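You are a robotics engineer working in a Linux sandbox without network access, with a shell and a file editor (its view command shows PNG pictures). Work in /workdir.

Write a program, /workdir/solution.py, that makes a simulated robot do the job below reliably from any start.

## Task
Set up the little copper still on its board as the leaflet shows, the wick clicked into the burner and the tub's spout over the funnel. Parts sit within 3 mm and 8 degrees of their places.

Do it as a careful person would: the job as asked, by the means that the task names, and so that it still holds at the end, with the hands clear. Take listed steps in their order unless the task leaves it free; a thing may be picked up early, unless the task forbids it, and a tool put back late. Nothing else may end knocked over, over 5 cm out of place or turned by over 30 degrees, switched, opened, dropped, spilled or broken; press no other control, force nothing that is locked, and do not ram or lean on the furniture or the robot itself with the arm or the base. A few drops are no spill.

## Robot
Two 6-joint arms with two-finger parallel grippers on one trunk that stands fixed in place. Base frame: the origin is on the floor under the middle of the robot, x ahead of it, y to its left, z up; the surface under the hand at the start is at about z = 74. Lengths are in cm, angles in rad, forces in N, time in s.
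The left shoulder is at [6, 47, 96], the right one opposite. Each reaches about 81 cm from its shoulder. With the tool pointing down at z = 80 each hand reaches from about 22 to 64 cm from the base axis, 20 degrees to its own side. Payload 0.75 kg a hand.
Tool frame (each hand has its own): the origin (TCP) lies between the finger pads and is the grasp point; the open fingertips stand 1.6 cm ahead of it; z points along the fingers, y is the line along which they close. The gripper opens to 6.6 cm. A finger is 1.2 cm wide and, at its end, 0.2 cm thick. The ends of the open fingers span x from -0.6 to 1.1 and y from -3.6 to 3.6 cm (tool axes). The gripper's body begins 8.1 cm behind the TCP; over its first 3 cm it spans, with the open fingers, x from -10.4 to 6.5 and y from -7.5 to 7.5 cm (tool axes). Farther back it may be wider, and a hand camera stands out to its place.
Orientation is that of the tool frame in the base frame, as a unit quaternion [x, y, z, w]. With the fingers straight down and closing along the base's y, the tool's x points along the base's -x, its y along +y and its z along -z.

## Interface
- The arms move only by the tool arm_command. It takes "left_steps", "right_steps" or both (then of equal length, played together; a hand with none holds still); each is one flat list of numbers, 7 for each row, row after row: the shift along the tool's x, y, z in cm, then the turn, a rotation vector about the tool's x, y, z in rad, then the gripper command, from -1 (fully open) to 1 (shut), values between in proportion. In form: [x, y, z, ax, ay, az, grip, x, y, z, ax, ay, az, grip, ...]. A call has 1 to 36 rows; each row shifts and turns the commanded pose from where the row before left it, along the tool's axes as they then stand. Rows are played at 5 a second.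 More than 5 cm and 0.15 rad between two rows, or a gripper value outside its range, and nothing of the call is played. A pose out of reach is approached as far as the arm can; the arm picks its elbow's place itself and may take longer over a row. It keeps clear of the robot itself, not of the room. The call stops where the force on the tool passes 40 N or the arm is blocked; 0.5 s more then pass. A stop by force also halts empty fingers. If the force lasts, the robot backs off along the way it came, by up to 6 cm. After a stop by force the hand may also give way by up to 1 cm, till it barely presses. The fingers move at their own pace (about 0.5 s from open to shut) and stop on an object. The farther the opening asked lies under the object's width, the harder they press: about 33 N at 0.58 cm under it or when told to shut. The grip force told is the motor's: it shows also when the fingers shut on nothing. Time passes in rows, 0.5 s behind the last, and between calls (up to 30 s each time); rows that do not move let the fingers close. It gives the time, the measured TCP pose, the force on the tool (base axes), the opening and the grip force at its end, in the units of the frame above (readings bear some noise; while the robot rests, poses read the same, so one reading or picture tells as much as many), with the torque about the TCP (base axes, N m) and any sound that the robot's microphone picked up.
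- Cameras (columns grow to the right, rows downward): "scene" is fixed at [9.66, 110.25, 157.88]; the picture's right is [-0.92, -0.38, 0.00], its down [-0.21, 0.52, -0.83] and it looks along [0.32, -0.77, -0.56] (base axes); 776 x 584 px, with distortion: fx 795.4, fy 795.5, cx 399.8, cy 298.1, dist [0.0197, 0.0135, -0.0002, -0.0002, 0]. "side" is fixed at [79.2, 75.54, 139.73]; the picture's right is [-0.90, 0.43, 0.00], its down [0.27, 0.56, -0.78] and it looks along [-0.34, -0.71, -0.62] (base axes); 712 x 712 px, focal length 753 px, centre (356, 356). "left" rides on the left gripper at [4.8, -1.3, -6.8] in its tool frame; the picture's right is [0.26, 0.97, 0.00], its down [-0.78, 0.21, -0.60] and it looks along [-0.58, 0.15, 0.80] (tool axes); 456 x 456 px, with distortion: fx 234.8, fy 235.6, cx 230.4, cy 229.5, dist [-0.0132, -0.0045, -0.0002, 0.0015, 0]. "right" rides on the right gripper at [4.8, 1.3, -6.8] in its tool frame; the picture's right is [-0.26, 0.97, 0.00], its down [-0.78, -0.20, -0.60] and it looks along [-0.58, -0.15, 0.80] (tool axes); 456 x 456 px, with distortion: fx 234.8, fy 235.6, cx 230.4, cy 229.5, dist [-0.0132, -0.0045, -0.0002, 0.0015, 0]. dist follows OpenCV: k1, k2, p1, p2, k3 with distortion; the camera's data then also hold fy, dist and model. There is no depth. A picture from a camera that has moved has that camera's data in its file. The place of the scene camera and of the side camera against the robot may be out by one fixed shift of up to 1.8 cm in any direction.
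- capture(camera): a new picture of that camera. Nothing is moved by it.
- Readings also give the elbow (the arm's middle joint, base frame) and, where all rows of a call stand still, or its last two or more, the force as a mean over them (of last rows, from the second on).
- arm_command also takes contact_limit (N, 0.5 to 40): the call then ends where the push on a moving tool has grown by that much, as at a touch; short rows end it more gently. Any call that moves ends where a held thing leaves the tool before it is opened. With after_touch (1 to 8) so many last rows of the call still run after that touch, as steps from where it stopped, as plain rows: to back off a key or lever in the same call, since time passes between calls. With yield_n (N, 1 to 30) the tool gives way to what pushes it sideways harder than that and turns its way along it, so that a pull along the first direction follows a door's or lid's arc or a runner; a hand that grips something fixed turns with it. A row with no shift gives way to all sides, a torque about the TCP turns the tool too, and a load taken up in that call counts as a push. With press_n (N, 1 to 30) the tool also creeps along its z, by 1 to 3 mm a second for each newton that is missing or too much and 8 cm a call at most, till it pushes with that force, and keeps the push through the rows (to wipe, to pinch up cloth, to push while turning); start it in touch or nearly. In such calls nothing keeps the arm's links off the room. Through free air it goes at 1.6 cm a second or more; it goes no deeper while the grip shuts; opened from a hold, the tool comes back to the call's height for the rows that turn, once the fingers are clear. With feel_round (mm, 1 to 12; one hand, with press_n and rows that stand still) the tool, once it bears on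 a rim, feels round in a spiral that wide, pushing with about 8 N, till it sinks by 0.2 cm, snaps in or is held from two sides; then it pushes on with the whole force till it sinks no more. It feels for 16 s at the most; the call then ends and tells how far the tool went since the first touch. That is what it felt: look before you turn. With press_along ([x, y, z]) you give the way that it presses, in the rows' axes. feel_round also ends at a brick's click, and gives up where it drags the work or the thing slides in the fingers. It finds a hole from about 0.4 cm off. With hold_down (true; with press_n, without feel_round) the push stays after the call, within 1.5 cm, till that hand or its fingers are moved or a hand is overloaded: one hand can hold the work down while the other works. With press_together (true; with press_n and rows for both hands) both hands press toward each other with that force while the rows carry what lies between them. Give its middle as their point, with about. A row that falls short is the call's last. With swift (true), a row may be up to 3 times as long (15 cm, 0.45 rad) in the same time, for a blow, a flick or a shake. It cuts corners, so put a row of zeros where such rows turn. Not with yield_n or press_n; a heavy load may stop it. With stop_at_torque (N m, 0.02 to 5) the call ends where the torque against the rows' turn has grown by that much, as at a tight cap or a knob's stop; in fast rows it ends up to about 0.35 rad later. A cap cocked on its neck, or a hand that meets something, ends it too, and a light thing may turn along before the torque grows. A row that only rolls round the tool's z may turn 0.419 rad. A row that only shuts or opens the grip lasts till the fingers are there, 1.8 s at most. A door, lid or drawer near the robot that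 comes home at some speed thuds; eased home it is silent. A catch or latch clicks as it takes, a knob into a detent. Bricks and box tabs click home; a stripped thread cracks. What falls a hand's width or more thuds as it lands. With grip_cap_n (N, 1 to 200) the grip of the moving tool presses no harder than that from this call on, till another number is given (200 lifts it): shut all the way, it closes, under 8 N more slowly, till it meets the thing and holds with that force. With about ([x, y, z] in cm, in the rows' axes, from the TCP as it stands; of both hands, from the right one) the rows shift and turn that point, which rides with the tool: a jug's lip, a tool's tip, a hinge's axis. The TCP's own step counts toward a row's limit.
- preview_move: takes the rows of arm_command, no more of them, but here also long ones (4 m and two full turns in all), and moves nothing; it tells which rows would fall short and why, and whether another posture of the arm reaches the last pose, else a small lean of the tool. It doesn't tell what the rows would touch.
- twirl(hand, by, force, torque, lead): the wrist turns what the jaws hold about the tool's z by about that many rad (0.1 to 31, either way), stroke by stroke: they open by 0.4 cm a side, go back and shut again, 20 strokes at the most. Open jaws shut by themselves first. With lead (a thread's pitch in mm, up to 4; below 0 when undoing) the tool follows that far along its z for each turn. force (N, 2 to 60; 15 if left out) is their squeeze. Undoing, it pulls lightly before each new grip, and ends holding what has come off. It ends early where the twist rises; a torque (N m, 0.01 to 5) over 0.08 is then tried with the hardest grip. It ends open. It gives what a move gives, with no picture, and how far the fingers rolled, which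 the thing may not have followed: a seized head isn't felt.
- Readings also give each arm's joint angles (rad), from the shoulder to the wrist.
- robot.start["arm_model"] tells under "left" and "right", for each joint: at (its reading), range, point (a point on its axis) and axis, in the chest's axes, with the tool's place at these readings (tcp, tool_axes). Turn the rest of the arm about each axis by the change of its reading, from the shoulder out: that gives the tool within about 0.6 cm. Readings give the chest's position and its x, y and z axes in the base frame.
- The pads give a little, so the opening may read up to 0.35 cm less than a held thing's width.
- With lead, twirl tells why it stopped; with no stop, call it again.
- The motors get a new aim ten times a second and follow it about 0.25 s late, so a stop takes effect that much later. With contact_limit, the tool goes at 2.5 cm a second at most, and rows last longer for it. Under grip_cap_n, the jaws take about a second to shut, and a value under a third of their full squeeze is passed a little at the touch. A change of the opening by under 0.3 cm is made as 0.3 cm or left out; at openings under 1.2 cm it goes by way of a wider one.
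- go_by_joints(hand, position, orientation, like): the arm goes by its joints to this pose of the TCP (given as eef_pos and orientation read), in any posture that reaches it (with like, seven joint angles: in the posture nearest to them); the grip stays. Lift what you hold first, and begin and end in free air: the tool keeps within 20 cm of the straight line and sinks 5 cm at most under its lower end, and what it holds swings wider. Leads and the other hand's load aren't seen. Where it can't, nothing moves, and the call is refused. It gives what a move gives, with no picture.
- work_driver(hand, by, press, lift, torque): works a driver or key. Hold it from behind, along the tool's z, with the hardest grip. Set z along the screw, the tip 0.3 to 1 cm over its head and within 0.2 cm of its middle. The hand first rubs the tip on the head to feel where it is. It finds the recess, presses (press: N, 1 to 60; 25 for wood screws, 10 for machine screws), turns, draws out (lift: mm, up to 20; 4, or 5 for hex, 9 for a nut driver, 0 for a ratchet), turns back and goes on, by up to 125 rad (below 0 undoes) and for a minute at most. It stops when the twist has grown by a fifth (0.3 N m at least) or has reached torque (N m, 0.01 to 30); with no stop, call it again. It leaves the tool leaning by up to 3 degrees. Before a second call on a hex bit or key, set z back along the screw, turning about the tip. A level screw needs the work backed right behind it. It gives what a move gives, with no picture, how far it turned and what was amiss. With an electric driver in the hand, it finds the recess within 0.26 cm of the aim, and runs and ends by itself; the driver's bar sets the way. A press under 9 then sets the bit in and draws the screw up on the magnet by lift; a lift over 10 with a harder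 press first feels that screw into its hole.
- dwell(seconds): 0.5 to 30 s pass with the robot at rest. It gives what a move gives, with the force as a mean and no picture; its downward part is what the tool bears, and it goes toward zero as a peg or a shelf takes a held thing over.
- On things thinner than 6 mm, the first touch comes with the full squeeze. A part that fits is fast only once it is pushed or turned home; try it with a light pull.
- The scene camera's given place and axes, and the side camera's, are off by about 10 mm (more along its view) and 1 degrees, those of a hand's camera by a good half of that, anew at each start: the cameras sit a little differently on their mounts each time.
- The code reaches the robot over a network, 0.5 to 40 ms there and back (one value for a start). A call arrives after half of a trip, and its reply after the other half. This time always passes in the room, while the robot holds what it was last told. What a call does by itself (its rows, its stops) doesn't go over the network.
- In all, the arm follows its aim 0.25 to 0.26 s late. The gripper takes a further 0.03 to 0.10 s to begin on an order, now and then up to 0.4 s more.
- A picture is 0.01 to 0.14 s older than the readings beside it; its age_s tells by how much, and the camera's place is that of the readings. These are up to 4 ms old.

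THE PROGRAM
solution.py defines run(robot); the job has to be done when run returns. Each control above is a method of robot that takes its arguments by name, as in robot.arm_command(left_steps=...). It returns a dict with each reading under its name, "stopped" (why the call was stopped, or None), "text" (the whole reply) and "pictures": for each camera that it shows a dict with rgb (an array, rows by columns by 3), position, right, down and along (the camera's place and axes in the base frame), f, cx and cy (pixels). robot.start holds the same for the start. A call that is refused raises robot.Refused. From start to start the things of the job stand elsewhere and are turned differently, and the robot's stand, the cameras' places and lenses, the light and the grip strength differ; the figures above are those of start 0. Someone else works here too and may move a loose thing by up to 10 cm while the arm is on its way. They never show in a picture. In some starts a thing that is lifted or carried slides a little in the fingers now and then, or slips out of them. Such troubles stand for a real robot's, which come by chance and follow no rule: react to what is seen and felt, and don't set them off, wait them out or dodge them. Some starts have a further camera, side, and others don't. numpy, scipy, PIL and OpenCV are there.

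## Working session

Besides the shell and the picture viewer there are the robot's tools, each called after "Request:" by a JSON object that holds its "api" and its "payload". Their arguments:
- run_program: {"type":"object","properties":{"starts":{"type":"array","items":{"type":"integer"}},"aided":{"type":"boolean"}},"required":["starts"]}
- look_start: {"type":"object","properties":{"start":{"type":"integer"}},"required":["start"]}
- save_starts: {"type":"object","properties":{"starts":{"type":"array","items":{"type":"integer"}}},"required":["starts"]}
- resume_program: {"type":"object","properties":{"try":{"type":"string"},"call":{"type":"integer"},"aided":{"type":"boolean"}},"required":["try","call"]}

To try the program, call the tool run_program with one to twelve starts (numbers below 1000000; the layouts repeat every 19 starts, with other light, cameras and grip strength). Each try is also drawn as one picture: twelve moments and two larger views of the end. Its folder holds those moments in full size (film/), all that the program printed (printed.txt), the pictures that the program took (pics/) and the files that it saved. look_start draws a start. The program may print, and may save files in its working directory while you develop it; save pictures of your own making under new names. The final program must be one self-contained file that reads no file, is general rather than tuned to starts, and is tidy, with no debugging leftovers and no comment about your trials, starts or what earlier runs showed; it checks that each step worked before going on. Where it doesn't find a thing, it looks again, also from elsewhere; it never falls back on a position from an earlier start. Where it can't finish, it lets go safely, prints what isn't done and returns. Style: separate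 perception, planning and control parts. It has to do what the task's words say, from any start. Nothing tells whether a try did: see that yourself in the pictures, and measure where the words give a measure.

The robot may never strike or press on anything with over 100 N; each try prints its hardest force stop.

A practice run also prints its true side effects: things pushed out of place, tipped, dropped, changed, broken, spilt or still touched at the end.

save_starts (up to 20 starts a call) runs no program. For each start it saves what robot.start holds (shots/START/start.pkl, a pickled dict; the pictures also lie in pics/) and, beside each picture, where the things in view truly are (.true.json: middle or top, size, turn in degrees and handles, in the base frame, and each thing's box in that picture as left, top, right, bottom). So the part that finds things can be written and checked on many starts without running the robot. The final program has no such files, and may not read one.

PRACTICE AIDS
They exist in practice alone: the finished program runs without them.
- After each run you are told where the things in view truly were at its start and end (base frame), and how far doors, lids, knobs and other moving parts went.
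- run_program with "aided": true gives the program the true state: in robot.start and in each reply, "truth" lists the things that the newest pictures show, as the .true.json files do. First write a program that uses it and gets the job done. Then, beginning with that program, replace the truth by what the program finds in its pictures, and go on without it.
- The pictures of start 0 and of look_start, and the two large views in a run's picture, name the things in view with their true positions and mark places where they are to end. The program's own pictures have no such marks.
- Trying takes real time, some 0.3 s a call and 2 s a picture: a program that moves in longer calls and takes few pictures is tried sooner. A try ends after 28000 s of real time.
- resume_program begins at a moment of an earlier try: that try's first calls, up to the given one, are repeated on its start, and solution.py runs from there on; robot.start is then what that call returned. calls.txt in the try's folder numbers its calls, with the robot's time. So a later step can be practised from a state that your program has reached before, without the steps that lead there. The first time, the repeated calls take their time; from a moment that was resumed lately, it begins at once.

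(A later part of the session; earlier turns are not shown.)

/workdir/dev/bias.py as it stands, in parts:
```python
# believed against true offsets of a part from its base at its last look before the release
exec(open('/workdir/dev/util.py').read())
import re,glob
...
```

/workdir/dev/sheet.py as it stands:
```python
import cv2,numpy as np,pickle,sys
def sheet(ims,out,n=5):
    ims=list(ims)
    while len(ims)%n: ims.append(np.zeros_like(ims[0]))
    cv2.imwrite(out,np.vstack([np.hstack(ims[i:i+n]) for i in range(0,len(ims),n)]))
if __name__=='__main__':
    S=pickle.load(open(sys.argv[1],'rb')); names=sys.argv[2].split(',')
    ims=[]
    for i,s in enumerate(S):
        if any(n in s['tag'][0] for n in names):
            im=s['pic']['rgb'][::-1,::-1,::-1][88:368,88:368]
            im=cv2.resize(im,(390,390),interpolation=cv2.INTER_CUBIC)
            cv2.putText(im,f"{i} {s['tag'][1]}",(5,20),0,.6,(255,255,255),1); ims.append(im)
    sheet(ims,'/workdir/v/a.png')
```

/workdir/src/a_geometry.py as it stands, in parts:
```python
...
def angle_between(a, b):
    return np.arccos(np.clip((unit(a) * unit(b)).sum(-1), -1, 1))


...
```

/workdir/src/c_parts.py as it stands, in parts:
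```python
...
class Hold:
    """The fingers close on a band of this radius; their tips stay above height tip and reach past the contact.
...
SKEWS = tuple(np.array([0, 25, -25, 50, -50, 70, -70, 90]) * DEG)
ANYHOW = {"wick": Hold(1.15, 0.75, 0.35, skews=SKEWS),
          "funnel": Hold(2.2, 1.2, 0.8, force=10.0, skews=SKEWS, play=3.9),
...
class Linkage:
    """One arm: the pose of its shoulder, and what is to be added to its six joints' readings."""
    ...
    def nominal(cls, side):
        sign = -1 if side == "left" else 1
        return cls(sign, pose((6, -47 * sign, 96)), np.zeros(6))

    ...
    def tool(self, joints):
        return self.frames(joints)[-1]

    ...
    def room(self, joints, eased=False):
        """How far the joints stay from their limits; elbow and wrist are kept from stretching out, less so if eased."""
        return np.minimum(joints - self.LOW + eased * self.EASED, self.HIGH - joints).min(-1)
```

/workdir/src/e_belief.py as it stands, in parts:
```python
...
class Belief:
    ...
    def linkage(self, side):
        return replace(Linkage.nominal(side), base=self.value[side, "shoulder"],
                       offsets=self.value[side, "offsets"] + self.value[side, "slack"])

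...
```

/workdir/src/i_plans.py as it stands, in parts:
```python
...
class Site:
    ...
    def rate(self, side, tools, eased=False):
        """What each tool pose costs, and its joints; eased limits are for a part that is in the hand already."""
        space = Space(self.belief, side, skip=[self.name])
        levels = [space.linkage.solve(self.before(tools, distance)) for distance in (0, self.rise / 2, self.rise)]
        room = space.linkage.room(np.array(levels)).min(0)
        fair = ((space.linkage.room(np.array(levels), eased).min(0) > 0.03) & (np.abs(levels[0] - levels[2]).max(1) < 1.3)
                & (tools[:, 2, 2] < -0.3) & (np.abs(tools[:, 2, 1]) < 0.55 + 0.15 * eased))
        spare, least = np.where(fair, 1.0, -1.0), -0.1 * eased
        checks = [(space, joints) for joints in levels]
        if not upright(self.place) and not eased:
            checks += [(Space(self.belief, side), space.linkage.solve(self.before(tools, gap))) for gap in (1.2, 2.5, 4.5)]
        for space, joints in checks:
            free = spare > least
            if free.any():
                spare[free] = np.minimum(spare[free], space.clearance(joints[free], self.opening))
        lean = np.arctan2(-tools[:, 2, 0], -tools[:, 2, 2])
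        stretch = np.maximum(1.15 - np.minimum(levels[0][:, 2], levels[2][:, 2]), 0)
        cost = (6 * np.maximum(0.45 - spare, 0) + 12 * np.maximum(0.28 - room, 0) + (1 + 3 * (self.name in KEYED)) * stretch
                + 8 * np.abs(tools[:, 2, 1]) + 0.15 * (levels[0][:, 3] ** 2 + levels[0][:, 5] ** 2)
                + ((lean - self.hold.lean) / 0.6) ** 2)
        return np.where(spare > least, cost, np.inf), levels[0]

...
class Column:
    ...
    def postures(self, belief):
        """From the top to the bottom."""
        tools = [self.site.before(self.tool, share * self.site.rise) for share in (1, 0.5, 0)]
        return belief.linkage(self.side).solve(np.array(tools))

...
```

```bash
cd /workdir && for f in runs/05[0-4]_*/log.txt runs/04[5-9]_*/log.txt; do awk -v f=$f '/pick wick/{w=1; l=$0} w&&/opening 0.00/{print f, $NF, l; w=0}' $f; done | cut -c1-150 | tail -40
```

```text
runs/050_start301/log.txt 1.82  361.1 c208  pick wick col(left [45.96 27.52 75.87] lean38 b-90 rise10.5)
runs/050_start302/log.txt 2.50  134.4 c79  pick wick col(left [62.25 10.28 76.3 ] lean30 b-6 rise10.5)
runs/050_start302/log.txt 1.82  195.4 c117  pick wick col(left [43.46 27.37 75.99] lean30 b-130 rise10.4)
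runs/050_start303/log.txt 1.86  152.3 c85  pick wick col(left [37.68 47.68 76.27] lean0 b-157 rise10.5)
runs/050_start303/log.txt 1.82  209.8 c121  pick wick col(left [42.09 28.87 75.99] lean30 b-10 rise10.5)
runs/050_start305/log.txt 2.49  200.0 c148  pick wick col(left [39.92 32.54 76.25] lean2 b-112 rise10.5)
runs/050_start305/log.txt 1.82  265.5 c197  pick wick col(left [29.19 16.31 75.99] lean30 b-51 rise10.5)
runs/054_start112/log.txt 2.51  142.4 c85  pick wick col(left [62.09 10.18 76.3 ] lean30 b-5 rise10.5)
runs/054_start112/log.txt 2.51  217.6 c132  pick wick col(left [43.14 28.87 76.25] lean0 b-60 rise10.4)
runs/054_start112/log.txt 1.83  263.7 c169  pick wick col(left [43.86 26.91 75.99] lean30 b-51 rise10.4)
runs/054_start127/log.txt 1.85  283.9 c168  pick wick col(left [35.62 31.49 76.24] lean14 b84 rise10.5)
runs/054_start127/log.txt 1.82  325.4 c202  pick wick col(left [44.37 44.78 75.87] lean38 b30 rise10.5)
runs/054_start301/log.txt 1.82  139.5 c97  pick wick col(left [68.24 31.86 76.29] lean17 b-28 rise10.5)
runs/054_start301/log.txt 2.00  192.2 c125  pick wick col(left [67.78 31.48 76.12] lean27 b4 rise10.6)
runs/054_start301/log.txt 1.82  248.7 c166  pick wick col(left [51.07 55.26 76.25] lean0 b69 rise10.5)
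runs/054_start301/log.txt 1.82  290.9 c203  pick wick col(left [43.89 25.68 75.99] lean30 b-90 rise10.5)
runs/054_start307/log.txt 2.03  132.8 c71  pick wick col(left [62.55  4.83 76.03] lean44 b-22 rise10.5)
runs/054_start307/log.txt 1.83  196.2 c105  pick wick col(left [36.75 11.17 76.25] lean15 b-110 rise10.5)
runs/054_start307/log.txt 1.83  233.5 c139  pick wick col(left [37.82 15.09 75.99] lean30 b29 rise10.5)
runs/054_start310/log.txt 1.83  125.9 c72  pick wick col(left [50.93 50.93 76.24] lean14 b-141 rise10.4)
runs/054_start310/log.txt 1.83  167.8 c103  pick wick col(left [28.88 17.79 75.87] lean38 b-50 rise10.5)
runs/054_start324/log.txt 2.51  170.2 c114  pick wick col(left [40.63 32.44 76.27] lean12 b-112 rise10.5)
runs/054_start324/log.txt 1.86  216.2 c153  pick wick col(left [28.93 15.97 75.99] lean30 b-50 rise10.5)
runs/054_start331/log.txt 1.84  156.1 c80  pick wick col(left [32.1  18.57 77.21] lean16 b-43 rise9.2)
runs/054_start335/log.txt 1.97  188.5 c121  pick wick col(right [26.79  0.83 76.24] lean14 b169 rise10.5)
runs/054_start335/log.txt 1.82  252.1 c166  pick wick col(right [38.8  -2.64 76.25] lean1 b69 rise10.5)
runs/054_start335/log.txt 1.82  292.7 c204  pick wick col(right [ 38.38 -42.4   75.99] lean30 b-8 rise10.5)
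runs/045_start247/log.txt 1.84  203.7 c141  pick wick col(left [34.36 30.84 76.21] lean0 b-125 rise10.5)
runs/045_start247/log.txt 1.81  255.0 c187  pick wick col(left [34.78 23.76 75.99] lean30 b-51 rise10.5)
runs/045_start250/log.txt 2.02  126.7 c71  pick wick col(left [62.68  4.79 76.04] lean45 b-23 rise10.5)
runs/045_start250/log.txt 1.85  185.5 c108  pick wick col(left [37.   11.12 76.25] lean0 b70 rise10.5)
runs/045_start250/log.txt 1.82  233.4 c145  pick wick col(left [37.36 18.13 75.99] lean30 b-50 rise10.5)
runs/045_start259/log.txt 2.50  135.2 c88  pick wick col(left [26.28  0.97 76.27] lean0 b-174 rise10.5)
runs/045_start259/log.txt 1.81  193.6 c120  pick wick col(right [38.27  1.78 75.99] lean30 b-89 rise10.5)
runs/045_start263/log.txt 1.84  169.1 c107  pick wick col(left [68.22 32.19 76.17] lean29 b-23 rise10.5)
runs/045_start263/log.txt 1.80  206.7 c143  pick wick col(left [45.72 27.6  75.99] lean30 b-89 rise10.5)
runs/047_start2/log.txt 1.99  177.9 c108  pick wick col(left [57.86 17.71 76.27] lean15 b21 rise10.5)
runs/047_start2/log.txt 1.82  240.5 c150  pick wick col(left [31.89 22.82 75.99] lean30 b-47 rise10.5)
runs/048_start222/log.txt 1.84  284.1 c169  pick wick col(left [35.71 31.59 76.23] lean14 b85 rise10.5)
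runs/048_start222/log.txt 1.82  330.7 c207  pick wick col(left [48.24 52.81 75.99] lean30 b-9 rise10.5)
```

```bash
cd /workdir && python - <<'F'
from dev.ed import sub
sub('src/c_parts.py','ANYHOW = {"wick": Hold(1.15, 0.75, 0.35, skews=SKEWS),','ANYHOW = {"wick": Hold(1.15, 0.75, 0.35, skews=SKEWS, play=0.75),')
import pickle,numpy as np
np.set_printoptions(precision=3,suppress=True,linewidth=200)
S=pickle.load(open('runs/054_start307/sends.pkl','rb'))
exec(open('dev/util.py').read())
L=Linkage.nominal('right')
for i,(s,a,j,F,T) in enumerate(S):
    if s=='right':
        t=L.tool(j)[:3,3]
        if t[1]>-5 and t[2]<83 and i>200 and i<380: print(i,t,L.tool(a)[:3,3],j,(a-j)*1000,F)
F
sed -n 475,483p runs/054_start307/calls.txt | cut -c1-400
```

```text
233 [47.26 13.02 82.6 ] [47.22 13.42 83.76] [0.97 1.15 0.62 0.01 0.63 0.05] [  3.68 -20.64  15.86  -0.66 -25.07   6.52] [0.7 0.4 2.4]
234 [47.02 12.67 80.87] [46.93 13.03 81.71] [0.96 1.16 0.65 0.03 0.6  0.04] [ 3.67 -8.9  -4.02  1.09 -1.58  2.62] [3.  4.7 2.4]
235 [47.02 13.01 80.74] [47.04 13.38 81.71] [0.97 1.18 0.6  0.02 0.63 0.05] [  2.03  -7.01 -11.22   3.54   1.71   1.59] [3.6 4.8 3.4]
236 [47.   13.08 80.65] [47.04 13.36 81.51] [0.97 1.18 0.6  0.03 0.62 0.05] [ 1.33 -7.88 -6.95  2.13  0.28  1.67] [4.9 4.8 3.1]
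237 [46.91 12.84 79.92] [47.03 13.27 81.35] [0.97 1.19 0.62 0.03 0.61 0.05] [  1.62 -13.27 -11.16   2.53   0.92   0.27] [5.  7.1 0.7]
238 [46.96 12.89 80.39] [46.96 13.33 81.33] [0.97 1.19 0.59 0.02 0.64 0.05] [  3.08  -4.52 -14.17   2.14  -0.5   -1.79] [ 0.6 -0.3  2.2]
239 [47.03 13.16 80.46] [47.03 13.51 81.32] [0.97 1.21 0.55 0.02 0.66 0.05] [ 2.32 -7.25 -6.86  2.35 -3.1  -1.24] [3.7 4.1 2.1]
240 [46.98 12.9  79.75] [47.02 13.43 81.32] [0.97 1.21 0.57 0.02 0.65 0.05] [  3.39 -14.98 -11.44   1.6    0.22   0.96] [7.3 8.9 1.1]
241 [47.01 13.07 80.51] [47.09 13.52 81.65] [0.97 1.21 0.54 0.02 0.68 0.05] [  2.06  -5.11 -18.64   3.16   2.22  -0.86] [-5.3 -7.6  1.9]
242 [47.09 13.19 80.84] [47.13 13.56 81.64] [0.97 1.22 0.52 0.02 0.69 0.05] [ 1.92 -5.28 -7.86  3.05 -6.38 -0.75] [3.2 5.6 3. ]
243 [47.04 13.16 80.52] [47.1  13.49 81.49] [0.97 1.22 0.52 0.02 0.69 0.05] [  1.33 -16.17  10.21   4.14 -17.56  -2.28] [4.6 5.4 1.8]
244 [47.06 13.05 80.37] [47.11 13.46 81.49] [0.97 1.22 0.53 0.02 0.68 0.05] [  2.14 -13.6    0.39   3.27 -11.28  -1.98] [5.  5.1 1.7]
245 [47.11 13.14 80.6 ] [47.11 13.5  81.49] [0.97 1.22 0.52 0.02 0.69 0.05] [  2.31 -13.09   5.84   3.06 -14.25  -1.69] [3.6 5.3 2.2]
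246 [46.99 12.93 79.88] [47.08 13.47 81.48] [0.97 1.22 0.54 0.02 0.68 0.05] [  2.79 -18.14  -3.77   2.71  -9.59  -1.13] [7.1 8.2 0.6]
247 [47.11 13.25 80.68] [47.09 13.61 81.62] [0.97 1.23 0.5  0.01 0.71 0.05] [ 1.43 -9.92 -3.44  8.99 -4.82 -4.22] [1.3 0.  1.1]
248 [47.28 12.88 79.84] [46.95 13.48 81.41] [0.96 1.23 0.53 0.02 0.68 0.04] [  7.37 -22.07   0.48   5.53   1.42   6.52] [12.5 14.2  4.3]
249 [47.15 13.28 80.76] [47.08 13.57 81.63] [0.97 1.23 0.49 0.01 0.71 0.05] [  1.21 -14.51   7.15   9.93  -8.65  -6.27] [2.7 3.4 2. ]
250 [46.94 13.11 80.17] [46.98 13.49 81.5 ] [0.97 1.23 0.51 0.01 0.71 0.05] [  1.24 -25.62  19.34   7.19 -21.73  -4.63] [4.7 7.8 1.1]
251 [46.97 13.17 79.63] [47.04 13.43 80.3 ] [0.97 1.23 0.53 0.01 0.67 0.05] [ 0.1  -3.57 -9.17  6.73 -1.26 -5.79] [4.6 6.8 3.3]
252 [47.03 13.17 79.56] [47.16 13.49 79.94] [0.97 1.23 0.54 0.01 0.65 0.05] [ -0.68  15.93 -41.29   9.56  16.4   -8.03] [4.1 7.2 4.2]
275 [47.18 13.11 82.25] [47.66 13.43 83.71] [ 0.96  1.15  0.62  0.08  0.62 -0.01] [ -2.44 -13.92  -4.3    0.22 -18.83   0.08] [-12.3 -16.4   1.8]
276 [47.1  12.91 80.87] [47.16 13.27 81.7 ] [ 0.96  1.16  0.65  0.08  0.59 -0.02] [  1.86   0.61 -24.06   1.01  11.8    0.2 ] [2.7 2.2 1.7]
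277 [47.21 13.   80.62] [47.3  13.46 81.7 ] [ 0.96  1.18  0.61  0.07  0.61 -0.02] [  2.01  -3.31 -20.41   4.23   3.15  -0.53] [3.8 4.1 2.3]
278 [47.17 13.15 80.54] [47.33 13.54 81.64] [ 0.96  1.2   0.58  0.07  0.63 -0.01] [ 0.46 -9.5  -6.22  5.58 -9.9  -1.62] [-3.5 -4.5  2.1]
279 [47.17 13.21 79.27] [47.41 13.49 80.16] [ 0.96  1.22  0.58  0.07  0.6  -0.01] [ -1.7   -4.25 -13.     8.07  -1.16  -7.65] [-11.  -15.5   4.5]
280 [47.18 13.22 79.26] [47.41 13.49 80.16] [ 0.96  1.22  0.59  0.07  0.59 -0.01] [ -1.67  -1.46 -20.88   7.72   7.92  -7.22] [1.2 1.2 3. ]
281 [47.25 13.15 81.22] [47.73 13.75 85.53] [ 0.96  1.18  0.59  0.07  0.63 -0.02] [ -0.16 -52.07 -15.69  -3.93  13.67   4.1 ] [11.7 16.1 -4.6]
475 580.5 s capture
476 580.5 s capture
477 581.9 s arm_command
478 581.9 s capture
479 582.0 s capture
480 583.2 s arm_command
481 583.9 s go_by_joints
482 583.9 s capture
483 585.9 s arm_command
```

```bash
cd /workdir && cat dev/all.sh dev/t7.py; grep -n "ANYHOW = " src/c_parts.py
```

```text
export OMP_NUM_THREADS=1; (python $1 ${2:-99} 0 1 2 3 4 5 6 7 8 9 > /tmp/a.txt 2>&1 &  python $1 ${2:-99} 10 11 12 13 14 15 16 17 18 > /tmp/b.txt 2>&1; wait); cat /tmp/a.txt /tmp/b.txt
exec(open('/workdir/dev/util.py').read())
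import json
def world(k):
    st=pickle.load(open(f'/workdir/shots/{k}/start.pkl','rb')); T=pickle.load(open('/workdir/dev/layouts.pkl','rb'))[k]
    B=Belief()
    for h in SIDES:
        q=Linkage.nominal(h).solve(pose((30,-38*Linkage.nominal(h).sign,103),tool_axes(0,.1)))
        B.add_arm(h,q,inverse(Linkage.nominal(h).tool(jr(st,h)))@Picture(h,st['pictures'][h]).told); B.move_arm(h,q,6.6)
    for n,p in T.items(): B.add_thing(n,p,np.zeros(6))
    B.table_edges=np.array([(-1,0,28.5 if k in (0,13,16) or (k in (3,7,10,12,17) and T['holder'][0,3]>32.5) else 24),(1,0,-75),(0,-1,-50),(0,1,-66.)])
    return B,T
if __name__=='__main__':
  for k in map(int,sys.argv[2:]):
    B,T=world(k); t0=time.time(); line=''; todo=[n for n in SEATS]
    while len(todo)>13-int(sys.argv[1]) and todo:
        n=todo[0]
        try: m=plan_move(B,todo)
        except Trouble as e:
            line+=' %s XX'%n[:3]; B.add_thing(n,seat_pose(B,SEATS[n]),np.zeros(6)); todo.pop(0); continue
        n=m.name; h=m.column.side; g=seat_pose(B,m.seat); B.joints[h]=m.column.postures(B)[-1]; B.hand_over(n,h)
        try: c=plan_watched_drop(B,n,m.column.site.hold,m.seat)
        except Trouble: line+=' DROPFAIL'; c=m.column
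        line+=' %s %s%d'%(n[:3],h[0],round(angle_between(-c.tool[:3,2],UP)/DEG))
        if m.seat is SEATS[n]:
            todo.pop(0); P=c.postures(B); B.joints[h]=P[0]; tg=g[:3,3]+m.seat.depth*UP; o=other_side(h)
            vc,q=plan_view(B,o,**watch_wishes(B,c,m.seat))
            if q is None: line+='(-)'
            else:
                d=tg-(B.linkage(o).tool(q)@B.value[o,'camera'])[:3,3]
                line+='(%.0f)'%vc
        else: line+='->%d,%d'%tuple(g[:2,3])+('/%d'%(heading(m.seat.place[:3,0])/DEG) if n=='pipe' else '')+('/s%d'%(np.arcsin((inverse(B.value[n]))[2,1])/DEG) if n=='wick' else '')
        B.add_thing(n,g,np.zeros(6))
    print(k,line,round(time.time()-t0),flush=True)
136:ANYHOW = {"wick": Hold(1.15, 0.75, 0.35, skews=SKEWS, play=0.75),
```

```bash
cd /workdir && python - <<'F'
s=open('dev/t7.py').read()
s=s.replace("        line+=' %s %s%d'%(n[:3],h[0],round(angle_between(-c.tool[:3,2],UP)/DEG))\n",
"        line+=' %s %s%d'%(n[:3],h[0],round(angle_between(-c.tool[:3,2],UP)/DEG))\n        r1,r2=[B.linkage(h).room(x.postures(B)).min() for x in (m.column,c)]\n        if r1<.13: line+='[P%.2f]'%r1\n        if r2<.13: line+='[D%.2f]'%r2\n")
open('dev/t7.py','w').write(s)
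F
time bash dev/all.sh dev/t7.py | tee /tmp/before.txt
```

```text
0  sie l44->58,54 bur l20(4) wic l0->40,40/s0 wic l60(2) tri l20(7) boi l20(2) sie l20(3) hel l20(2) fla r36(4) fun r20(4) pil r36(3) tub r44(2) coi r44(2) pip l36(1) the l36(2) 23
1  the r44[P0.11]->38,-10 bur l10(4) wic l12->28,20/s90 wic l60(2) tri l20(6) boi l20(2) sie l20(3) hel l20(2) fla r20(3) fun r10(3) pil r20(3) tub r28(2) coi r28(2) pip l28(1) the l36(2) 33
2  the l44->30,7 bur l20(4) wic l15->30,24/s-25 wic l60(3) tri l20(7) boi l20(2) sie l20(3) hel l20(2) fla r20(4) fun r20(4) pil r28(3) tub r36(2) coi r36(2) pip l28(1) the l28(2) 28
3  bur l36(3) wic l46[P0.09]->36,8/s-25 wic l15->36,14/s0 wic l60(2) tri l28(7) boi l36(2) sie l36(3) hel l36(2) fla r44[D0.04](4) fun r20->36,8 fun l20(3) pil r52(2) tub r36(3) coi r44(2) pip l15->34,10/135 pip r44(1) the l44(2) 49
4  bur l20(4) wic l0->34,26/s0 wic l60(3) tri l20(4) boi l20(2) sie l28(3) hel l20(2) fla r20(4) fun r36(2) pil r28(3) tub r36(3) coi r44(2) pip l36(1) the l36(4) 20
5  bur l20(3) wic r0->38,-8/s0 wic r60(2) tri l20(6) boi l20(2) sie l20(3) hel l28(2) fla r20(3) fun r20(3) pil r20(3) tub r28(3) coi r36(2) pip l36(1) the l36(2) 31
6  bur l36(3) wic l15->28,20/s0 wic l52(2) tri l36(7) boi l36(2) sie l36(2) hel l44(2) fla r44(3) fun r44(3) pil r36(3) tub r36(2) coi l36(2) pip r36(1) the l44(2) 19
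7  bur l20(4) wic l60(2) tri l20(6) boi l20(2) sie l28(3) hel l20(2) fla r10(4) fun r10(4) pil r20(3) tub r28(3) coi r28(3) pip l36(1) the l36(2) 16
8  bur l20(4) wic l44(3) tri l10(6) boi l20(2) sie l10(3) hel l20(2) fla r20(4) fun r10(3) pil r20(2) tub r36(2) coi r28(3) pip l28(1) the l28(2) 18
9  bur l20(3) wic l60(2) tri l20(6) boi l20(2) sie l20(3) hel l28(2) fla r10(3) fun r10(4) pil r28(2) tub r28(4) coi r20(3) pip l36(1) the l36(2) 16
10  bur l10(5) wic l60(3) tri l20(7) boi l20(2) sie l20(3) hel l20(2) fla r20(4) fun r20(4) pil r36(3) tub r44(2) coi r44(2) pip l28(1) the l28(2) 20
11  hel l28->58,48 bur l10(4) wic l60(2) tri l20(6) boi l20(2) sie l20(3) hel l20(2) fla r28(5) fun r28(3) pil r44(3) tub r20->32,-16 tub r44(1) coi l28(2) pip l20(1) the l20(3) 18
12  bur l36(3) pip l15->33,17/135 wic l0->36,8/s-70 wic l60(2) tri l28(7) boi l36(2) sie l36(3) hel l36(2) fla r20->38,-10 fla l28(3) fun r10->38,-10 fun l28(3) pil r52(3) tub r36->38,-10 tub l36(1) coi l44(2) pip l44(1) the l44(2) 45
13  the l44[P0.10]->58,54 bur l20(4) wic l15[D0.05]->42,50/s0 wic l52(3) tri l20(6) boi l20(2) sie l20(3) hel l28(2) fla r20(4) fun r20(3) pil r28(3) tub r44(2) coi r44(2) pip l28(1) the l28(3) 21
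14  bur l10(5) wic l15->36,54/s0 wic l60(2) tri l10(7) boi l20(2) sie l20(3) hel l20(2) fla r28(5) fun r36(3) pil r36(3) tub r44(1) coi r44(2) pip l20(1) the l20(3) 22
15  bur l10(4) wic l0->42,36/s0 wic l60(3) tri l10(6) boi l20(2) sie l20(3) hel l20(2) fla r28(6) fun l36[P0.10](2) pil r44(3) tub r20->38,-12 tub l44(2) coi r52(2) pip l20(1) the l20(3) 18
16  bur l44(3) boi l20->54,40 wic l30->46,30/s0 wic l60(2) tri l44(6) boi l44(1) sie l44(3) hel l52(1) fla r10->34,-16 fla l36(3) fun l52[P0.03](3) pil r20->34,-16 pil l36(2) tub r36->48,-4 tub l36(1) coi r10->34,-16 coi l36(3) pip l15->39,14/150 pip l44(1) the l52(4) 27
17  bur l20(4) wic l0->42,52/s-70 wic l0->36,48/s0 wic l60(3) tri l10(6) boi l20(2) sie l28(3) hel l20(2) fla r20(5) fun r20(4) pil r36(3) tub r44(1) coi r44(2) pip l28(1) the l20(3) 39
18  bur l20(4) wic l0->40,30/s0 wic l60(2) tri l20(7) boi l20(2) sie l10(4) hel l28(2) fla r28(5) fun r28(3) pil r44(2) tub r20->42,-12 tub r44(1) coi r52(2) pip l28(1) the l20(3) 23
real	4m13.623s
user	7m59.900s
sys	0m3.073s
```

```bash
cd /workdir && python - <<'F'
from dev.ed import sub
sub('src/i_plans.py','''        cost = (6 * np.maximum(0.45 - spare, 0) + 12 * np.maximum(0.28 - room, 0) + (1 + 3 * (self.name in KEYED)) * stretch
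''','''        cramp = 12 * np.maximum(0.28 - room, 0) + 30 * np.maximum(0.1 - room, 0)
        cost = (6 * np.maximum(0.45 - spare, 0) + cramp + (1 + 3 * (self.name in KEYED)) * stretch
''')
F
time bash dev/all.sh dev/t7.py > /tmp/after.txt; diff <(sed 's/ [0-9]*$//' /tmp/before.txt) <(sed 's/ [0-9]*$//' /tmp/after.txt)
```

```text
4c4
< 3  bur l36(3) wic l46[P0.09]->36,8/s-25 wic l15->36,14/s0 wic l60(2) tri l28(7) boi l36(2) sie l36(3) hel l36(2) fla r44[D0.04](4) fun r20->36,8 fun l20(3) pil r52(2) tub r36(3) coi r44(2) pip l15->34,10/135 pip r44(1) the l44(2)
---
> 3  bur l36(3) wic l46[P0.09]->36,8/s-25 wic l15->36,14/s0 wic l60(2) tri l28(7) boi l36(2) sie l36(3) hel l36(2) fla r20[D0.09]->36,10 fla l20(3) fun r20->36,8 fun l20(3) pil r52(2) tub r36(3) coi r44(2) pip l15->34,10/135 pip r44(1) the l44(2)
14c14
< 13  the l44[P0.10]->58,54 bur l20(4) wic l15[D0.05]->42,50/s0 wic l52(3) tri l20(6) boi l20(2) sie l20(3) hel l28(2) fla r20(4) fun r20(3) pil r28(3) tub r44(2) coi r44(2) pip l28(1) the l28(3)
---
> 13  the l44[P0.10]->58,54 bur l20(4) wic l30->42,50/s0 wic l52(3) tri l20(6) boi l20(2) sie l20(3) hel l28(2) fla r20(4) fun r20(3) pil r28(3) tub r44(2) coi r44(2) pip l28(1) the l28(3)
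17c17
< 16  bur l44(3) boi l20->54,40 wic l30->46,30/s0 wic l60(2) tri l44(6) boi l44(1) sie l44(3) hel l52(1) fla r10->34,-16 fla l36(3) fun l52[P0.03](3) pil r20->34,-16 pil l36(2) tub r36->48,-4 tub l36(1) coi r10->34,-16 coi l36(3) pip l15->39,14/150 pip l44(1) the l52(4)
---
> 16  bur l44(3) boi l20->54,40 wic l30->46,30/s0 wic l60(2) tri l44(6) boi l44(1) sie l44(3) hel l52(1) fla r10->34,-16 fla l36(3) fun r10->34,-16 fun l36(3) pil r20->34,-16 pil l36(2) tub r36->48,-4 tub l36(1) coi r10->34,-16 coi l36(3) pip l15->39,14/150 pip l44(1) the l52(4)
real	4m9.348s
user	7m49.270s
sys	0m3.088s
```

```bash
cd /workdir && cat src/a_geometry.py src/b_shapes.py src/d_picture.py
```

```text
from collections import Counter
from contextlib import contextmanager, suppress
from copy import copy
from dataclasses import dataclass, replace
from functools import cache, cached_property
from itertools import combinations, islice, product, takewhile

import cv2
import numpy as np
from scipy.sparse.csgraph import dijkstra
from scipy.spatial import ConvexHull, cKDTree
from scipy.spatial.transform import Rotation


class Trouble(Exception):
    """A step did not work."""


class NoWay(Trouble):
    """There is no free route."""


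# =====================================================================================
# Geometry (cm, rad; a pose is a 4 x 4 matrix, a twist is [shift, turn] about the origin)
# =====================================================================================

UP = np.array([0.0, 0.0, 1.0])
DEG = np.pi / 180


def unit(v):
    v = np.asarray(v, float)
    return v / (np.linalg.norm(v, axis=-1, keepdims=True) + 1e-12)


def wrap(angle):
    return (angle + np.pi) % (2 * np.pi) - np.pi


def rot_about(axis, angle):
    """Turns about x, y or z (axis 0, 1 or 2), one for each angle."""
    i, j = (axis + 1) % 3, (axis + 2) % 3
    result = np.zeros(np.shape(angle) + (3, 3))
    result[..., axis, axis] = 1
    result[..., i, i] = result[..., j, j] = np.cos(angle)
    result[..., j, i] = np.sin(angle)
    result[..., i, j] = -result[..., j, i]
    return result


def rot_y(angle):
    return rot_about(1, angle)


def rot_z(angle):
    return rot_about(2, angle)


def skew(v):
    return np.array([[0, -v[2], v[1]], [v[2], 0, -v[0]], [-v[1], v[0], 0]])


def rot_exp(v):
    return Rotation.from_rotvec(v).as_matrix()


def rot_log(rotation):
    return Rotation.from_matrix(rotation).as_rotvec()


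def rot_onto(axis, start=UP):
    """The shortest turn that takes the direction start to the direction axis."""
    axis, start = unit(axis), unit(start)
    cross = np.cross(start, axis)
    if np.linalg.norm(cross) < 1e-9:
        return np.eye(3) if axis @ start > 0 else rot_y(np.pi)
    return rot_exp(unit(cross) * np.arctan2(np.linalg.norm(cross), axis @ start))


def pose(position=(0, 0, 0), rotation=np.eye(3)):
    result = np.zeros(np.broadcast_shapes(np.shape(position)[:-1], np.shape(rotation)[:-2]) + (4, 4))
    result[..., :3, :3], result[..., :3, 3], result[..., 3, 3] = rotation, position, 1
    return result


def inverse(a):
    return np.linalg.inv(a)


def apply(a, points):
    """Points given in frame a, as seen from outside; many poses give many sets of points."""
    return np.asarray(points, float) @ np.swapaxes(a[..., :3, :3], -1, -2) + (a[:3, 3] if a.ndim == 2 else a[..., None, :3, 3])


def shifted(a, shift):
    return pose(a[..., :3, 3] + shift, a[..., :3, :3])


def nudged(a, step):
    """The pose a, shifted by step[:3] and turned about its own origin by step[3:]."""
    return pose(a[..., :3, 3] + step[..., :3], rot_exp(step[..., 3:]) @ a[..., :3, :3])


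def difference(a, b):
    """The step that nudges pose b to pose a."""
    return np.r_[a[:3, 3] - b[:3, 3], rot_log(a[:3, :3] @ b[:3, :3].T)]


def adjoint(origin, axes=None):
    """Maps a step about origin, given in these axes, to a twist."""
    axes = np.eye(3) if axes is None else axes
    result = np.zeros((6, 6))
    result[:3, :3] = result[3:, 3:] = axes
    result[:3, 3:] = skew(origin) @ axes
    return result


def upright(place):
    return place[2, 2] > 0.97


def heading(v):
    return np.arctan2(v[..., 1], v[..., 0])


def angle_between(a, b):
    return np.arccos(np.clip((unit(a) * unit(b)).sum(-1), -1, 1))


def grid(*axes):
    return np.stack(np.meshgrid(*axes, indexing="ij"), -1).reshape(-1, len(axes))


def spaced(points, spacing):
    """Marks some of the points, the earlier ones first, no two of them nearer than spacing (or each one's own)."""
    keep = np.ones(len(points), bool)
    for index, others in enumerate(cKDTree(points).query_ball_point(points, spacing)):
        if keep[index]:
            keep[[other for other in others if other > index]] = False
    return keep


def thinned(points, spacing):
    return points[spaced(points, spacing)]

# =====================================================================================
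# Solids: each lists its edges as seen from a point, is hit by rays and tells distances
# =====================================================================================


class Lathe:
    """An outline of (radius, height) points, counter-clockwise, turned round its z axis."""

    def __init__(self, outline, paint, place=None, rims=True, flanks=True):
        self.outline = np.array(outline, float)
        self.paint, self.rims, self.flanks = paint, rims, flanks
        self.place = pose() if place is None else place
        self.start = self.outline
        self.run = np.roll(self.outline, -1, axis=0) - self.outline
        self.normal = unit(self.run[:, ::-1] * [1, -1])
        self.solid = self.start[:, 0] + np.abs(self.run[:, 0]) > 1e-6
        low, high = self.outline[:, 1].min(), self.outline[:, 1].max()
        self.middle = np.array([0, 0, (low + high) / 2])
        self.reach = np.hypot(self.outline[:, 0].max(), (high - low) / 2)

    def edges(self, eye, spacing):
        """Points, tangents, outward directions and whether each is on a contour."""
        found = []
        before = np.roll(self.normal, 1, axis=0)
        for (r, z), n0, n1 in zip(self.outline, before, self.normal):
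            if r < 1e-6 or not self.rims:
                continue
            count = int(np.clip(2 * np.pi * r / spacing, 12, 160))
            angle = (np.arange(count) + 0.37) * 2 * np.pi / count
            out = np.c_[np.cos(angle), np.sin(angle), np.zeros(count)]
            points = r * out + z * UP
            view = unit(eye - points)
            face0, face1 = ((view * (n[0] * out + n[1] * UP)).sum(1) > 0 for n in (n0, n1))
            contour = (face0 != face1) & (n0[0] * n1[1] - n0[1] * n1[0] > 0)
            keep = contour | (face0 & face1 & (n0 @ n1 < 0.8))
            mean = unit(n0 + n1)
            found.append([a[keep] for a in (points, np.cross(UP, out), mean[0] * out + mean[1] * UP, contour)])
        for (r, z), run, n in zip(self.start[self.solid], self.run[self.solid], self.normal[self.solid]):
            length = np.linalg.norm(run)
            if n[0] < 0.05 or length < 0.4 * spacing or not self.flanks:
                continue
            cosine = (r - n[1] * (eye[2] - z) / n[0]) / (np.hypot(eye[0], eye[1]) + 1e-9)
            if abs(cosine) >= 1:
                continue
            count = int(np.ceil(length / spacing))
            along = ((np.arange(count) + 0.5) / count)[:, None]
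            for side in (-1, 1):
                out = rot_z(heading(eye) + side * np.arccos(cosine))[:, 0]
                line = run[0] * out + run[1] * UP
                ones = np.ones((count, 1))
                found.append([r * out + z * UP + along * line, ones * line / length,
                              ones * (n[0] * out + n[1] * UP), np.ones(count, bool)])
        return found

    def hit(self, eye, rays):
        """How far each ray goes before it meets the solid."""
        (r0, z0), (dr, dz) = self.start[self.solid].T, self.run[self.solid].T
        flat = np.abs(dz) < 1e-6
        slope = dr / np.where(flat, 1, dz)
        base, grow = r0 + slope * (eye[2] - z0), slope * rays[:, 2:]
        across, toward = (rays[:, :2] ** 2).sum(1)[:, None], (rays[:, :2] @ eye[:2])[:, None]
        a, b, c = across - grow ** 2, toward - base * grow, eye[:2] @ eye[:2] - base ** 2
        with np.errstate(invalid="ignore", divide="ignore"):
            root = np.sqrt(b * b - a * c)
            best = np.full(len(rays), np.inf)
            for t in ((-b - root) / a, (-b + root) / a):
                part = (eye[2] + t * rays[:, 2:] - z0) / dz
                best = np.minimum(best, np.where((part >= 0) & (part <= 1) & (t > 0) & ~flat, t, np.inf).min(1))
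            if flat.any():
                t = (z0[flat] - eye[2]) / rays[:, 2:]
                part = (np.sqrt(eye[:2] @ eye[:2] + 2 * t * toward + t * t * across) - r0[flat]) / dr[flat]
                best = np.minimum(best, np.where((part >= 0) & (part <= 1) & (t > 0), t, np.inf).min(1))
        return best

    def distance(self, points):
        """From each point to the surface; below zero inside."""
        offset = np.c_[np.hypot(points[:, 0], points[:, 1]), points[:, 2]][:, None] - self.start[self.solid]
        run = self.run[self.solid]
        along = np.clip((offset * run).sum(-1) / (run * run).sum(-1), 0, 1)
        level = offset[..., 1] / np.where(np.abs(run[:, 1]) < 1e-9, 1e-9, run[:, 1])
        inside = ((level >= 0) & (level < 1) & (level * run[:, 0] > offset[..., 0])).sum(1) % 2
        return np.linalg.norm(offset - along[..., None] * run, axis=-1).min(1) * (1 - 2 * inside)

    def skin(self, spacing):
        """Points all over the surface."""
        points = []
        for start, run in zip(self.start[self.solid], self.run[self.solid]):
            for r, z in np.linspace(start, start + run, int(np.linalg.norm(run) / spacing) + 1, endpoint=False):
                angle = np.linspace(0, 2 * np.pi, int(2 * np.pi * r / spacing) + 1, endpoint=False) + 7 * z
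                points.append(r * rot_z(angle)[..., 0] + z * UP)
        return np.vstack(points)


class Convex:
    """The convex hull of some corners; lines lists the edges that may be matched in pictures."""

    def __init__(self, corners, paint, lines=(), place=None):
        self.corners, self.paint = np.array(corners, float), paint
        self.lines = np.array(lines, float).reshape(-1, 2, 3)
        self.place = pose() if place is None else place
        self.planes = np.unique(ConvexHull(self.corners).equations.round(6), axis=0)
        self.middle = (self.corners.min(0) + self.corners.max(0)) / 2
        self.reach = np.linalg.norm(self.corners - self.middle, axis=1).max()

    def edges(self, eye, spacing):
        found = []
        for a, b in self.lines:
            count = int(np.clip(np.linalg.norm(b - a) / spacing, 2, 70))
            faces = self.planes[np.argsort(-(self.planes @ np.r_[(a + b) / 2, 1]))[:2]]
            facing = faces @ np.r_[eye, 1] > 0
            ones = np.ones((count, 1))
            found.append([a + (np.arange(count)[:, None] + 0.5) / count * (b - a), ones * unit(b - a),
                          ones * unit(faces[:, :3].sum(0)), np.full(count, facing[0] != facing[1])])
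        return found

    def hit(self, eye, rays):
        rate = rays @ self.planes[:, :3].T
        rate = np.where(np.abs(rate) < 1e-9, 1e-9, rate)
        t = -(self.planes @ np.r_[eye, 1]) / rate
        enter, leave = np.where(rate < 0, t, 0).max(1), np.where(rate > 0, t, np.inf).min(1)
        return np.where(enter < leave, enter, np.inf)

    def distance(self, points):
        return (points @ self.planes[:, :3].T + self.planes[:, 3]).max(1)

    def skin(self, spacing):
        points = [self.corners]
        for a, b, c in self.corners[ConvexHull(self.corners).simplices]:
            shares = grid(*[np.linspace(0, 1, int(np.linalg.norm(end - a) / spacing) + 2) for end in (b, c)])
            points.append(a + shares[shares.sum(1) < 1 + 1e-9] @ [b - a, c - a])
        return np.vstack(points)


def block(low, high, paint, place=None):
    corners = np.array([[x, y, z] for x in (low[0], high[0]) for y in (low[1], high[1]) for z in (low[2], high[2])])
    lines = [(a, b) for i, a in enumerate(corners) for b in corners[:i] if (a != b).sum() == 1]
    return Convex(corners, paint, lines, place)


def ring(inner, outer, low, high, paint, x=0.0):
    return Lathe([(inner, low), (outer, low), (outer, high), (inner, high)], paint, pose((x, 0, 0)))


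def tube(path, radius, paint):
    """A round tube along a path of (x, z) points."""
    path = np.array([(x, 0, z) for x, z in path], float)
    return [Lathe([(0, 0), (radius, 0), (radius, length), (0, length)], paint, pose(a, rot_onto(b - a)), rims=False)
            for a, b, length in zip(path, path[1:], np.linalg.norm(np.diff(path, axis=0), axis=1))]


def distance_to(shape, points):
    return np.min([solid.distance(apply(inverse(solid.place), points)) for solid in shape], axis=0)


def cast(solids, eye, rays):
    """For (solid, pose) pairs and unit rays: the range of the first hit, and which pair it is on."""
    depth, which = np.full(len(rays), np.inf), np.full(len(rays), -1)
    for index, (solid, place) in enumerate(solids):
        to_middle = apply(place, solid.middle) - eye
        near = np.flatnonzero(to_middle @ to_middle - np.maximum(rays @ to_middle, 0) ** 2 < solid.reach ** 2)
        if len(near):
            t = solid.hit((eye - place[:3, 3]) @ place[:3, :3], rays[near] @ place[:3, :3])
            first = t < depth[near]
            depth[near[first]], which[near[first]] = t[first], index
    return depth, which


def skin_of(shape, spacing):
    return thinned(np.vstack([apply(solid.place, solid.skin(spacing / 2)) for solid in shape]), spacing)


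def placed(shape, place):
    shape = [copy(solid) for solid in shape]
    for solid in shape:
        solid.place = place @ solid.place
    return shape

# =====================================================================================
# Perception: pictures, and where a model's edges lie in them
# =====================================================================================

EDGE_COLOURS = np.array([[0.33, 0.33, 0.33], [0.75, -0.75, 0.0], [0.3, 0.3, -0.6]], np.float32)


class Picture:
    def __init__(self, side, data):
        self.side = side
        self.arms = {}
        self.rgb = np.asarray(data["rgb"])
        self.size = np.array(self.rgb.shape[1::-1])
        self.focal = np.array([data["f"], data.get("fy", data["f"])])
        self.centre = np.array([data["cx"], data["cy"]])
        self.dist = np.array(data.get("dist", np.zeros(5)), float)
        u, _, v = np.linalg.svd(np.c_[data["right"], data["down"], data["along"]])
        self.told = pose(data["position"], u @ v)
        self.contrast = cv2.GaussianBlur(self.rgb.astype(np.float32) @ EDGE_COLOURS.T, (0, 0), 0.5)

    def project(self, view, points):
        """Pixels of points for a camera at pose view; those out of the lens's range land far outside."""
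        local = (np.asarray(points) - view[:3, 3]) @ view[:3, :3]
        x, y = np.moveaxis(local[..., :2] / np.maximum(local[..., 2:], 1e-3), -1, 0)
        r2 = x * x + y * y
        k1, k2, p1, p2, k3 = self.dist
        gain = 1 + r2 * (k1 + r2 * (k2 + r2 * k3))
        bent = np.stack([x * gain + 2 * p1 * x * y + p2 * (r2 + 2 * x * x),
                         y * gain + 2 * p2 * x * y + p1 * (r2 + 2 * y * y)], -1)
        return np.where(((r2 < 3) & (local[..., 2] > 0.5))[..., None], bent * self.focal + self.centre, -1e4)

    def rays(self, view, pixels):
        matrix = np.array([[self.focal[0], 0, self.centre[0]], [0, self.focal[1], self.centre[1]], [0, 0, 1]])
        flat = cv2.undistortPoints(np.asarray(pixels, float).reshape(-1, 1, 2), matrix, self.dist).reshape(-1, 2)
        return unit(np.c_[flat, np.ones(len(flat))]) @ view[:3, :3].T

    def holds(self, pixels, border=3):
        return ((pixels > border) & (pixels < self.size - 1 - border)).all(-1)

    def edge_strength(self, pixels, normals, offsets):
        """The colour's slope across each edge point, at these offsets along its normal."""
        spots = pixels[:, None] + offsets[:, None] * normals[:, None]
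        along = normals[:, None, ::-1] * [1, -1]
        slope = 0
        for side in (-1.3, 0, 1.3):
            for sign in (-1, 1):
                at = (spots + side * along + sign * 0.6 * normals[:, None]).astype(np.float32)
                slope = slope + sign * cv2.remap(self.contrast, at, None, cv2.INTER_CUBIC,
                                                 borderMode=cv2.BORDER_REPLICATE)
        return np.linalg.norm(slope, axis=-1) / 3.6

    @cached_property
    def tints(self):
        """At half size: each pixel's redness, blueness and brightness, as logarithms against the table's."""
        logs = np.log(cv2.resize(self.rgb.astype(np.float32), None, fx=0.5, fy=0.5, interpolation=cv2.INTER_AREA) + 12)
        tints = logs @ np.array([[1, 0, 1 / 3], [-1, -1, 1 / 3], [0, 1, 1 / 3]], np.float32)
        green = -cv2.blur(tints[..., :2], (5, 5)).max(-1)
        return tints - np.median(tints[green >= np.percentile(green, 85)], axis=0)

    @cached_property
    def paints(self):
        """At half size: the log-likelihood of each paint at each pixel."""
        result = {}
        for paint, clusters in PAINTS.items():
            density = sum((1 + (((self.tints - row[:3]) / row[3:]) ** 2).sum(-1) / 8) ** -5.5 / np.prod(row[3:])
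                          for row in np.array(clusters, np.float32))
            result[paint] = np.log(density / len(clusters) + 0.02)
        return result

    @cached_property
    def table_top(self):
        """At half size: the convex hull of the table's colour."""
        green = cv2.erode((self.paints["table"] > 5).astype(np.uint8), np.ones((5, 5)))
        return cv2.fillConvexPoly(green, cv2.convexHull(cv2.findNonZero(green)), 1) > 0 if green.any() else green > 0

    @cached_property
    def edge_maps(self):
        """For eight directions of the normal: how clearly an edge runs through each pixel, from 0 to 1."""
        slopes = np.stack([cv2.Sobel(self.contrast, -1, *order) for order in ((1, 0), (0, 1))], -1) / 8
        normals = rot_z(np.arange(8) * np.pi / 8)[:, :2, 0].T.astype(np.float32)
        across = np.sqrt(((slopes @ normals) ** 2).sum(2))
        clear = np.maximum(across - np.roll(across, 4, axis=-1), 0)
        return clear / (clear + 5)

    def edge_nearness(self, pixels, normals, radius):
        """For sets of edge points: how clear an edge with the same normal lies within about radius pixels."""
        size = 2 * int(radius) + 1
        maps = cv2.GaussianBlur(cv2.dilate(self.edge_maps, np.ones((size, size))), (0, 0), 0.3 + radius / 2)
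        x, y = np.moveaxis(np.clip(pixels + 0.5, 0, self.size - 1).astype(int), -1, 0)
        return np.where(self.holds(pixels, 0), maps[y, x, np.round(heading(normals) * 8 / np.pi).astype(int) % 8], 0.3)


class Outline:
    """The visible edge points of the wanted bodies; each body is a list of solids with a pose.

    moves tells how each point's pixel follows seven numbers for each wanted body: its shift, its turn,
    and by how many pixels it looks fatter than it is. rates is the part of that along the point's normal.
    """

    def __init__(self, picture, view, bodies, wanted, step=4.0):
        self.picture = picture
        eye, focal = view[:3, 3], picture.focal[0]
        solids = [(solid, place @ solid.place) for shape, place in bodies.values() for solid in shape]
        found = []
        for index, name in enumerate(wanted):
            shape, body_place = bodies[name]
            for number, solid in enumerate(shape):
                place = body_place @ solid.place
                offset = apply(place, solid.middle) - eye
                distance = np.linalg.norm(offset)
                if offset @ view[:3, 2] < 0.55 * distance - solid.reach:
                    continue
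                for points, tangents, outward, contour in solid.edges(apply(inverse(place), eye), step * distance / focal):
                    found.append(np.c_[apply(place, points), tangents @ place[:3, :3].T, outward @ place[:3, :3].T,
                                       contour, np.full((len(points), 2), (index, number))])
        table = np.vstack(found + [np.zeros((0, 12))])
        table = table[picture.holds(picture.project(view, table[:, :3]))]
        sight = table[:, :3] + 0.03 * table[:, 6:9] - eye
        table = table[cast(solids, eye, unit(sight))[0] > np.linalg.norm(sight, axis=1) - 0.12]
        points = table[:, :3]
        pixels = picture.project(view, points)
        slopes = np.stack([picture.project(view, points + 0.01 * axis) - pixels for axis in np.eye(3)], -1) / 0.01
        normals = unit(np.einsum("nij,nj->ni", slopes, table[:, 3:6]))[:, ::-1] * [1, -1]
        normals *= np.where(np.einsum("ni,nij,nj->n", normals, slopes, table[:, 6:9]) < 0, -1, 1)[:, None]
        contour = table[:, 9] > 0
        keep = ~self._crowded(pixels, normals, contour, step)
        self.pixels, self.normals, self.contour = pixels[keep], normals[keep], contour[keep]
        self.body, self.solid = table[keep, 10].astype(int), table[keep, 11].astype(int)
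        levers = points[keep] - np.array([bodies[name][1][:3, 3] for name in wanted])[self.body]
        slopes = np.concatenate([slopes[keep], np.cross(levers[:, None], slopes[keep]),
                                 (self.normals * self.contour[:, None])[..., None]], -1)
        owner = self.body[:, None] == np.arange(len(wanted))
        self.moves = (slopes[:, :, None] * owner[:, None, :, None]).reshape(len(slopes), 2, 7 * len(wanted))
        self.rates = np.einsum("ni,nik->nk", self.normals, self.moves)

    @staticmethod
    def _crowded(pixels, normals, contour, step):
        """Creases that run so close beside another edge that the picture blurs the two into one."""
        crowded = np.zeros(len(pixels), bool)
        if len(pixels):
            a, b = cKDTree(pixels).query_pairs(step, output_type="ndarray").T
            gap = np.abs(((pixels[a] - pixels[b]) * normals[a]).sum(1))
            close = (np.abs((normals[a] * normals[b]).sum(1)) > 0.9) & (gap > 0.5) & (gap < 2.5)
            crowded[a[close]] = crowded[b[close]] = True
        return crowded & ~contour

    def candidates(self, reach, count=4):
        """For each point: the offsets of the strongest picture edges along its normal, and their worth."""
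        if not len(self.pixels):
            return np.zeros((0, count)), np.zeros((0, count))
        offsets = np.arange(-reach - 0.5, reach + 0.6, 0.5)
        strength = self.picture.edge_strength(self.pixels, self.normals, offsets)
        left, middle, right = strength[:, :-2], strength[:, 1:-1], strength[:, 2:]
        peak = np.where((middle > left) & (middle >= right), middle, 0)
        where = offsets[1:-1] + 0.25 * (left - right) / np.minimum(left + right - 2 * middle, -1e-6) * (peak > 0)
        best = np.argsort(-peak, axis=1)[:, :count]
        peak, where = np.take_along_axis(peak, best, 1), np.take_along_axis(where, best, 1)
        worth = peak ** 2 / (peak ** 2 + 4.0 ** 2) * np.sqrt(peak / (peak[:, :1] + 1e-6))
        return where, worth * np.where(self.contour, 1.0, 0.6)[:, None]


def soft_match(where, worth, moved, blur):
    """Each point's likely edge offset, and its weight, once the points have moved by so many pixels."""
    likely = worth * np.exp(-0.5 * ((where - moved[:, None]) / blur) ** 2)
    total = likely.sum(1)
    return (likely * where).sum(1) / (total + 1e-9), total / (total + 0.25)
```

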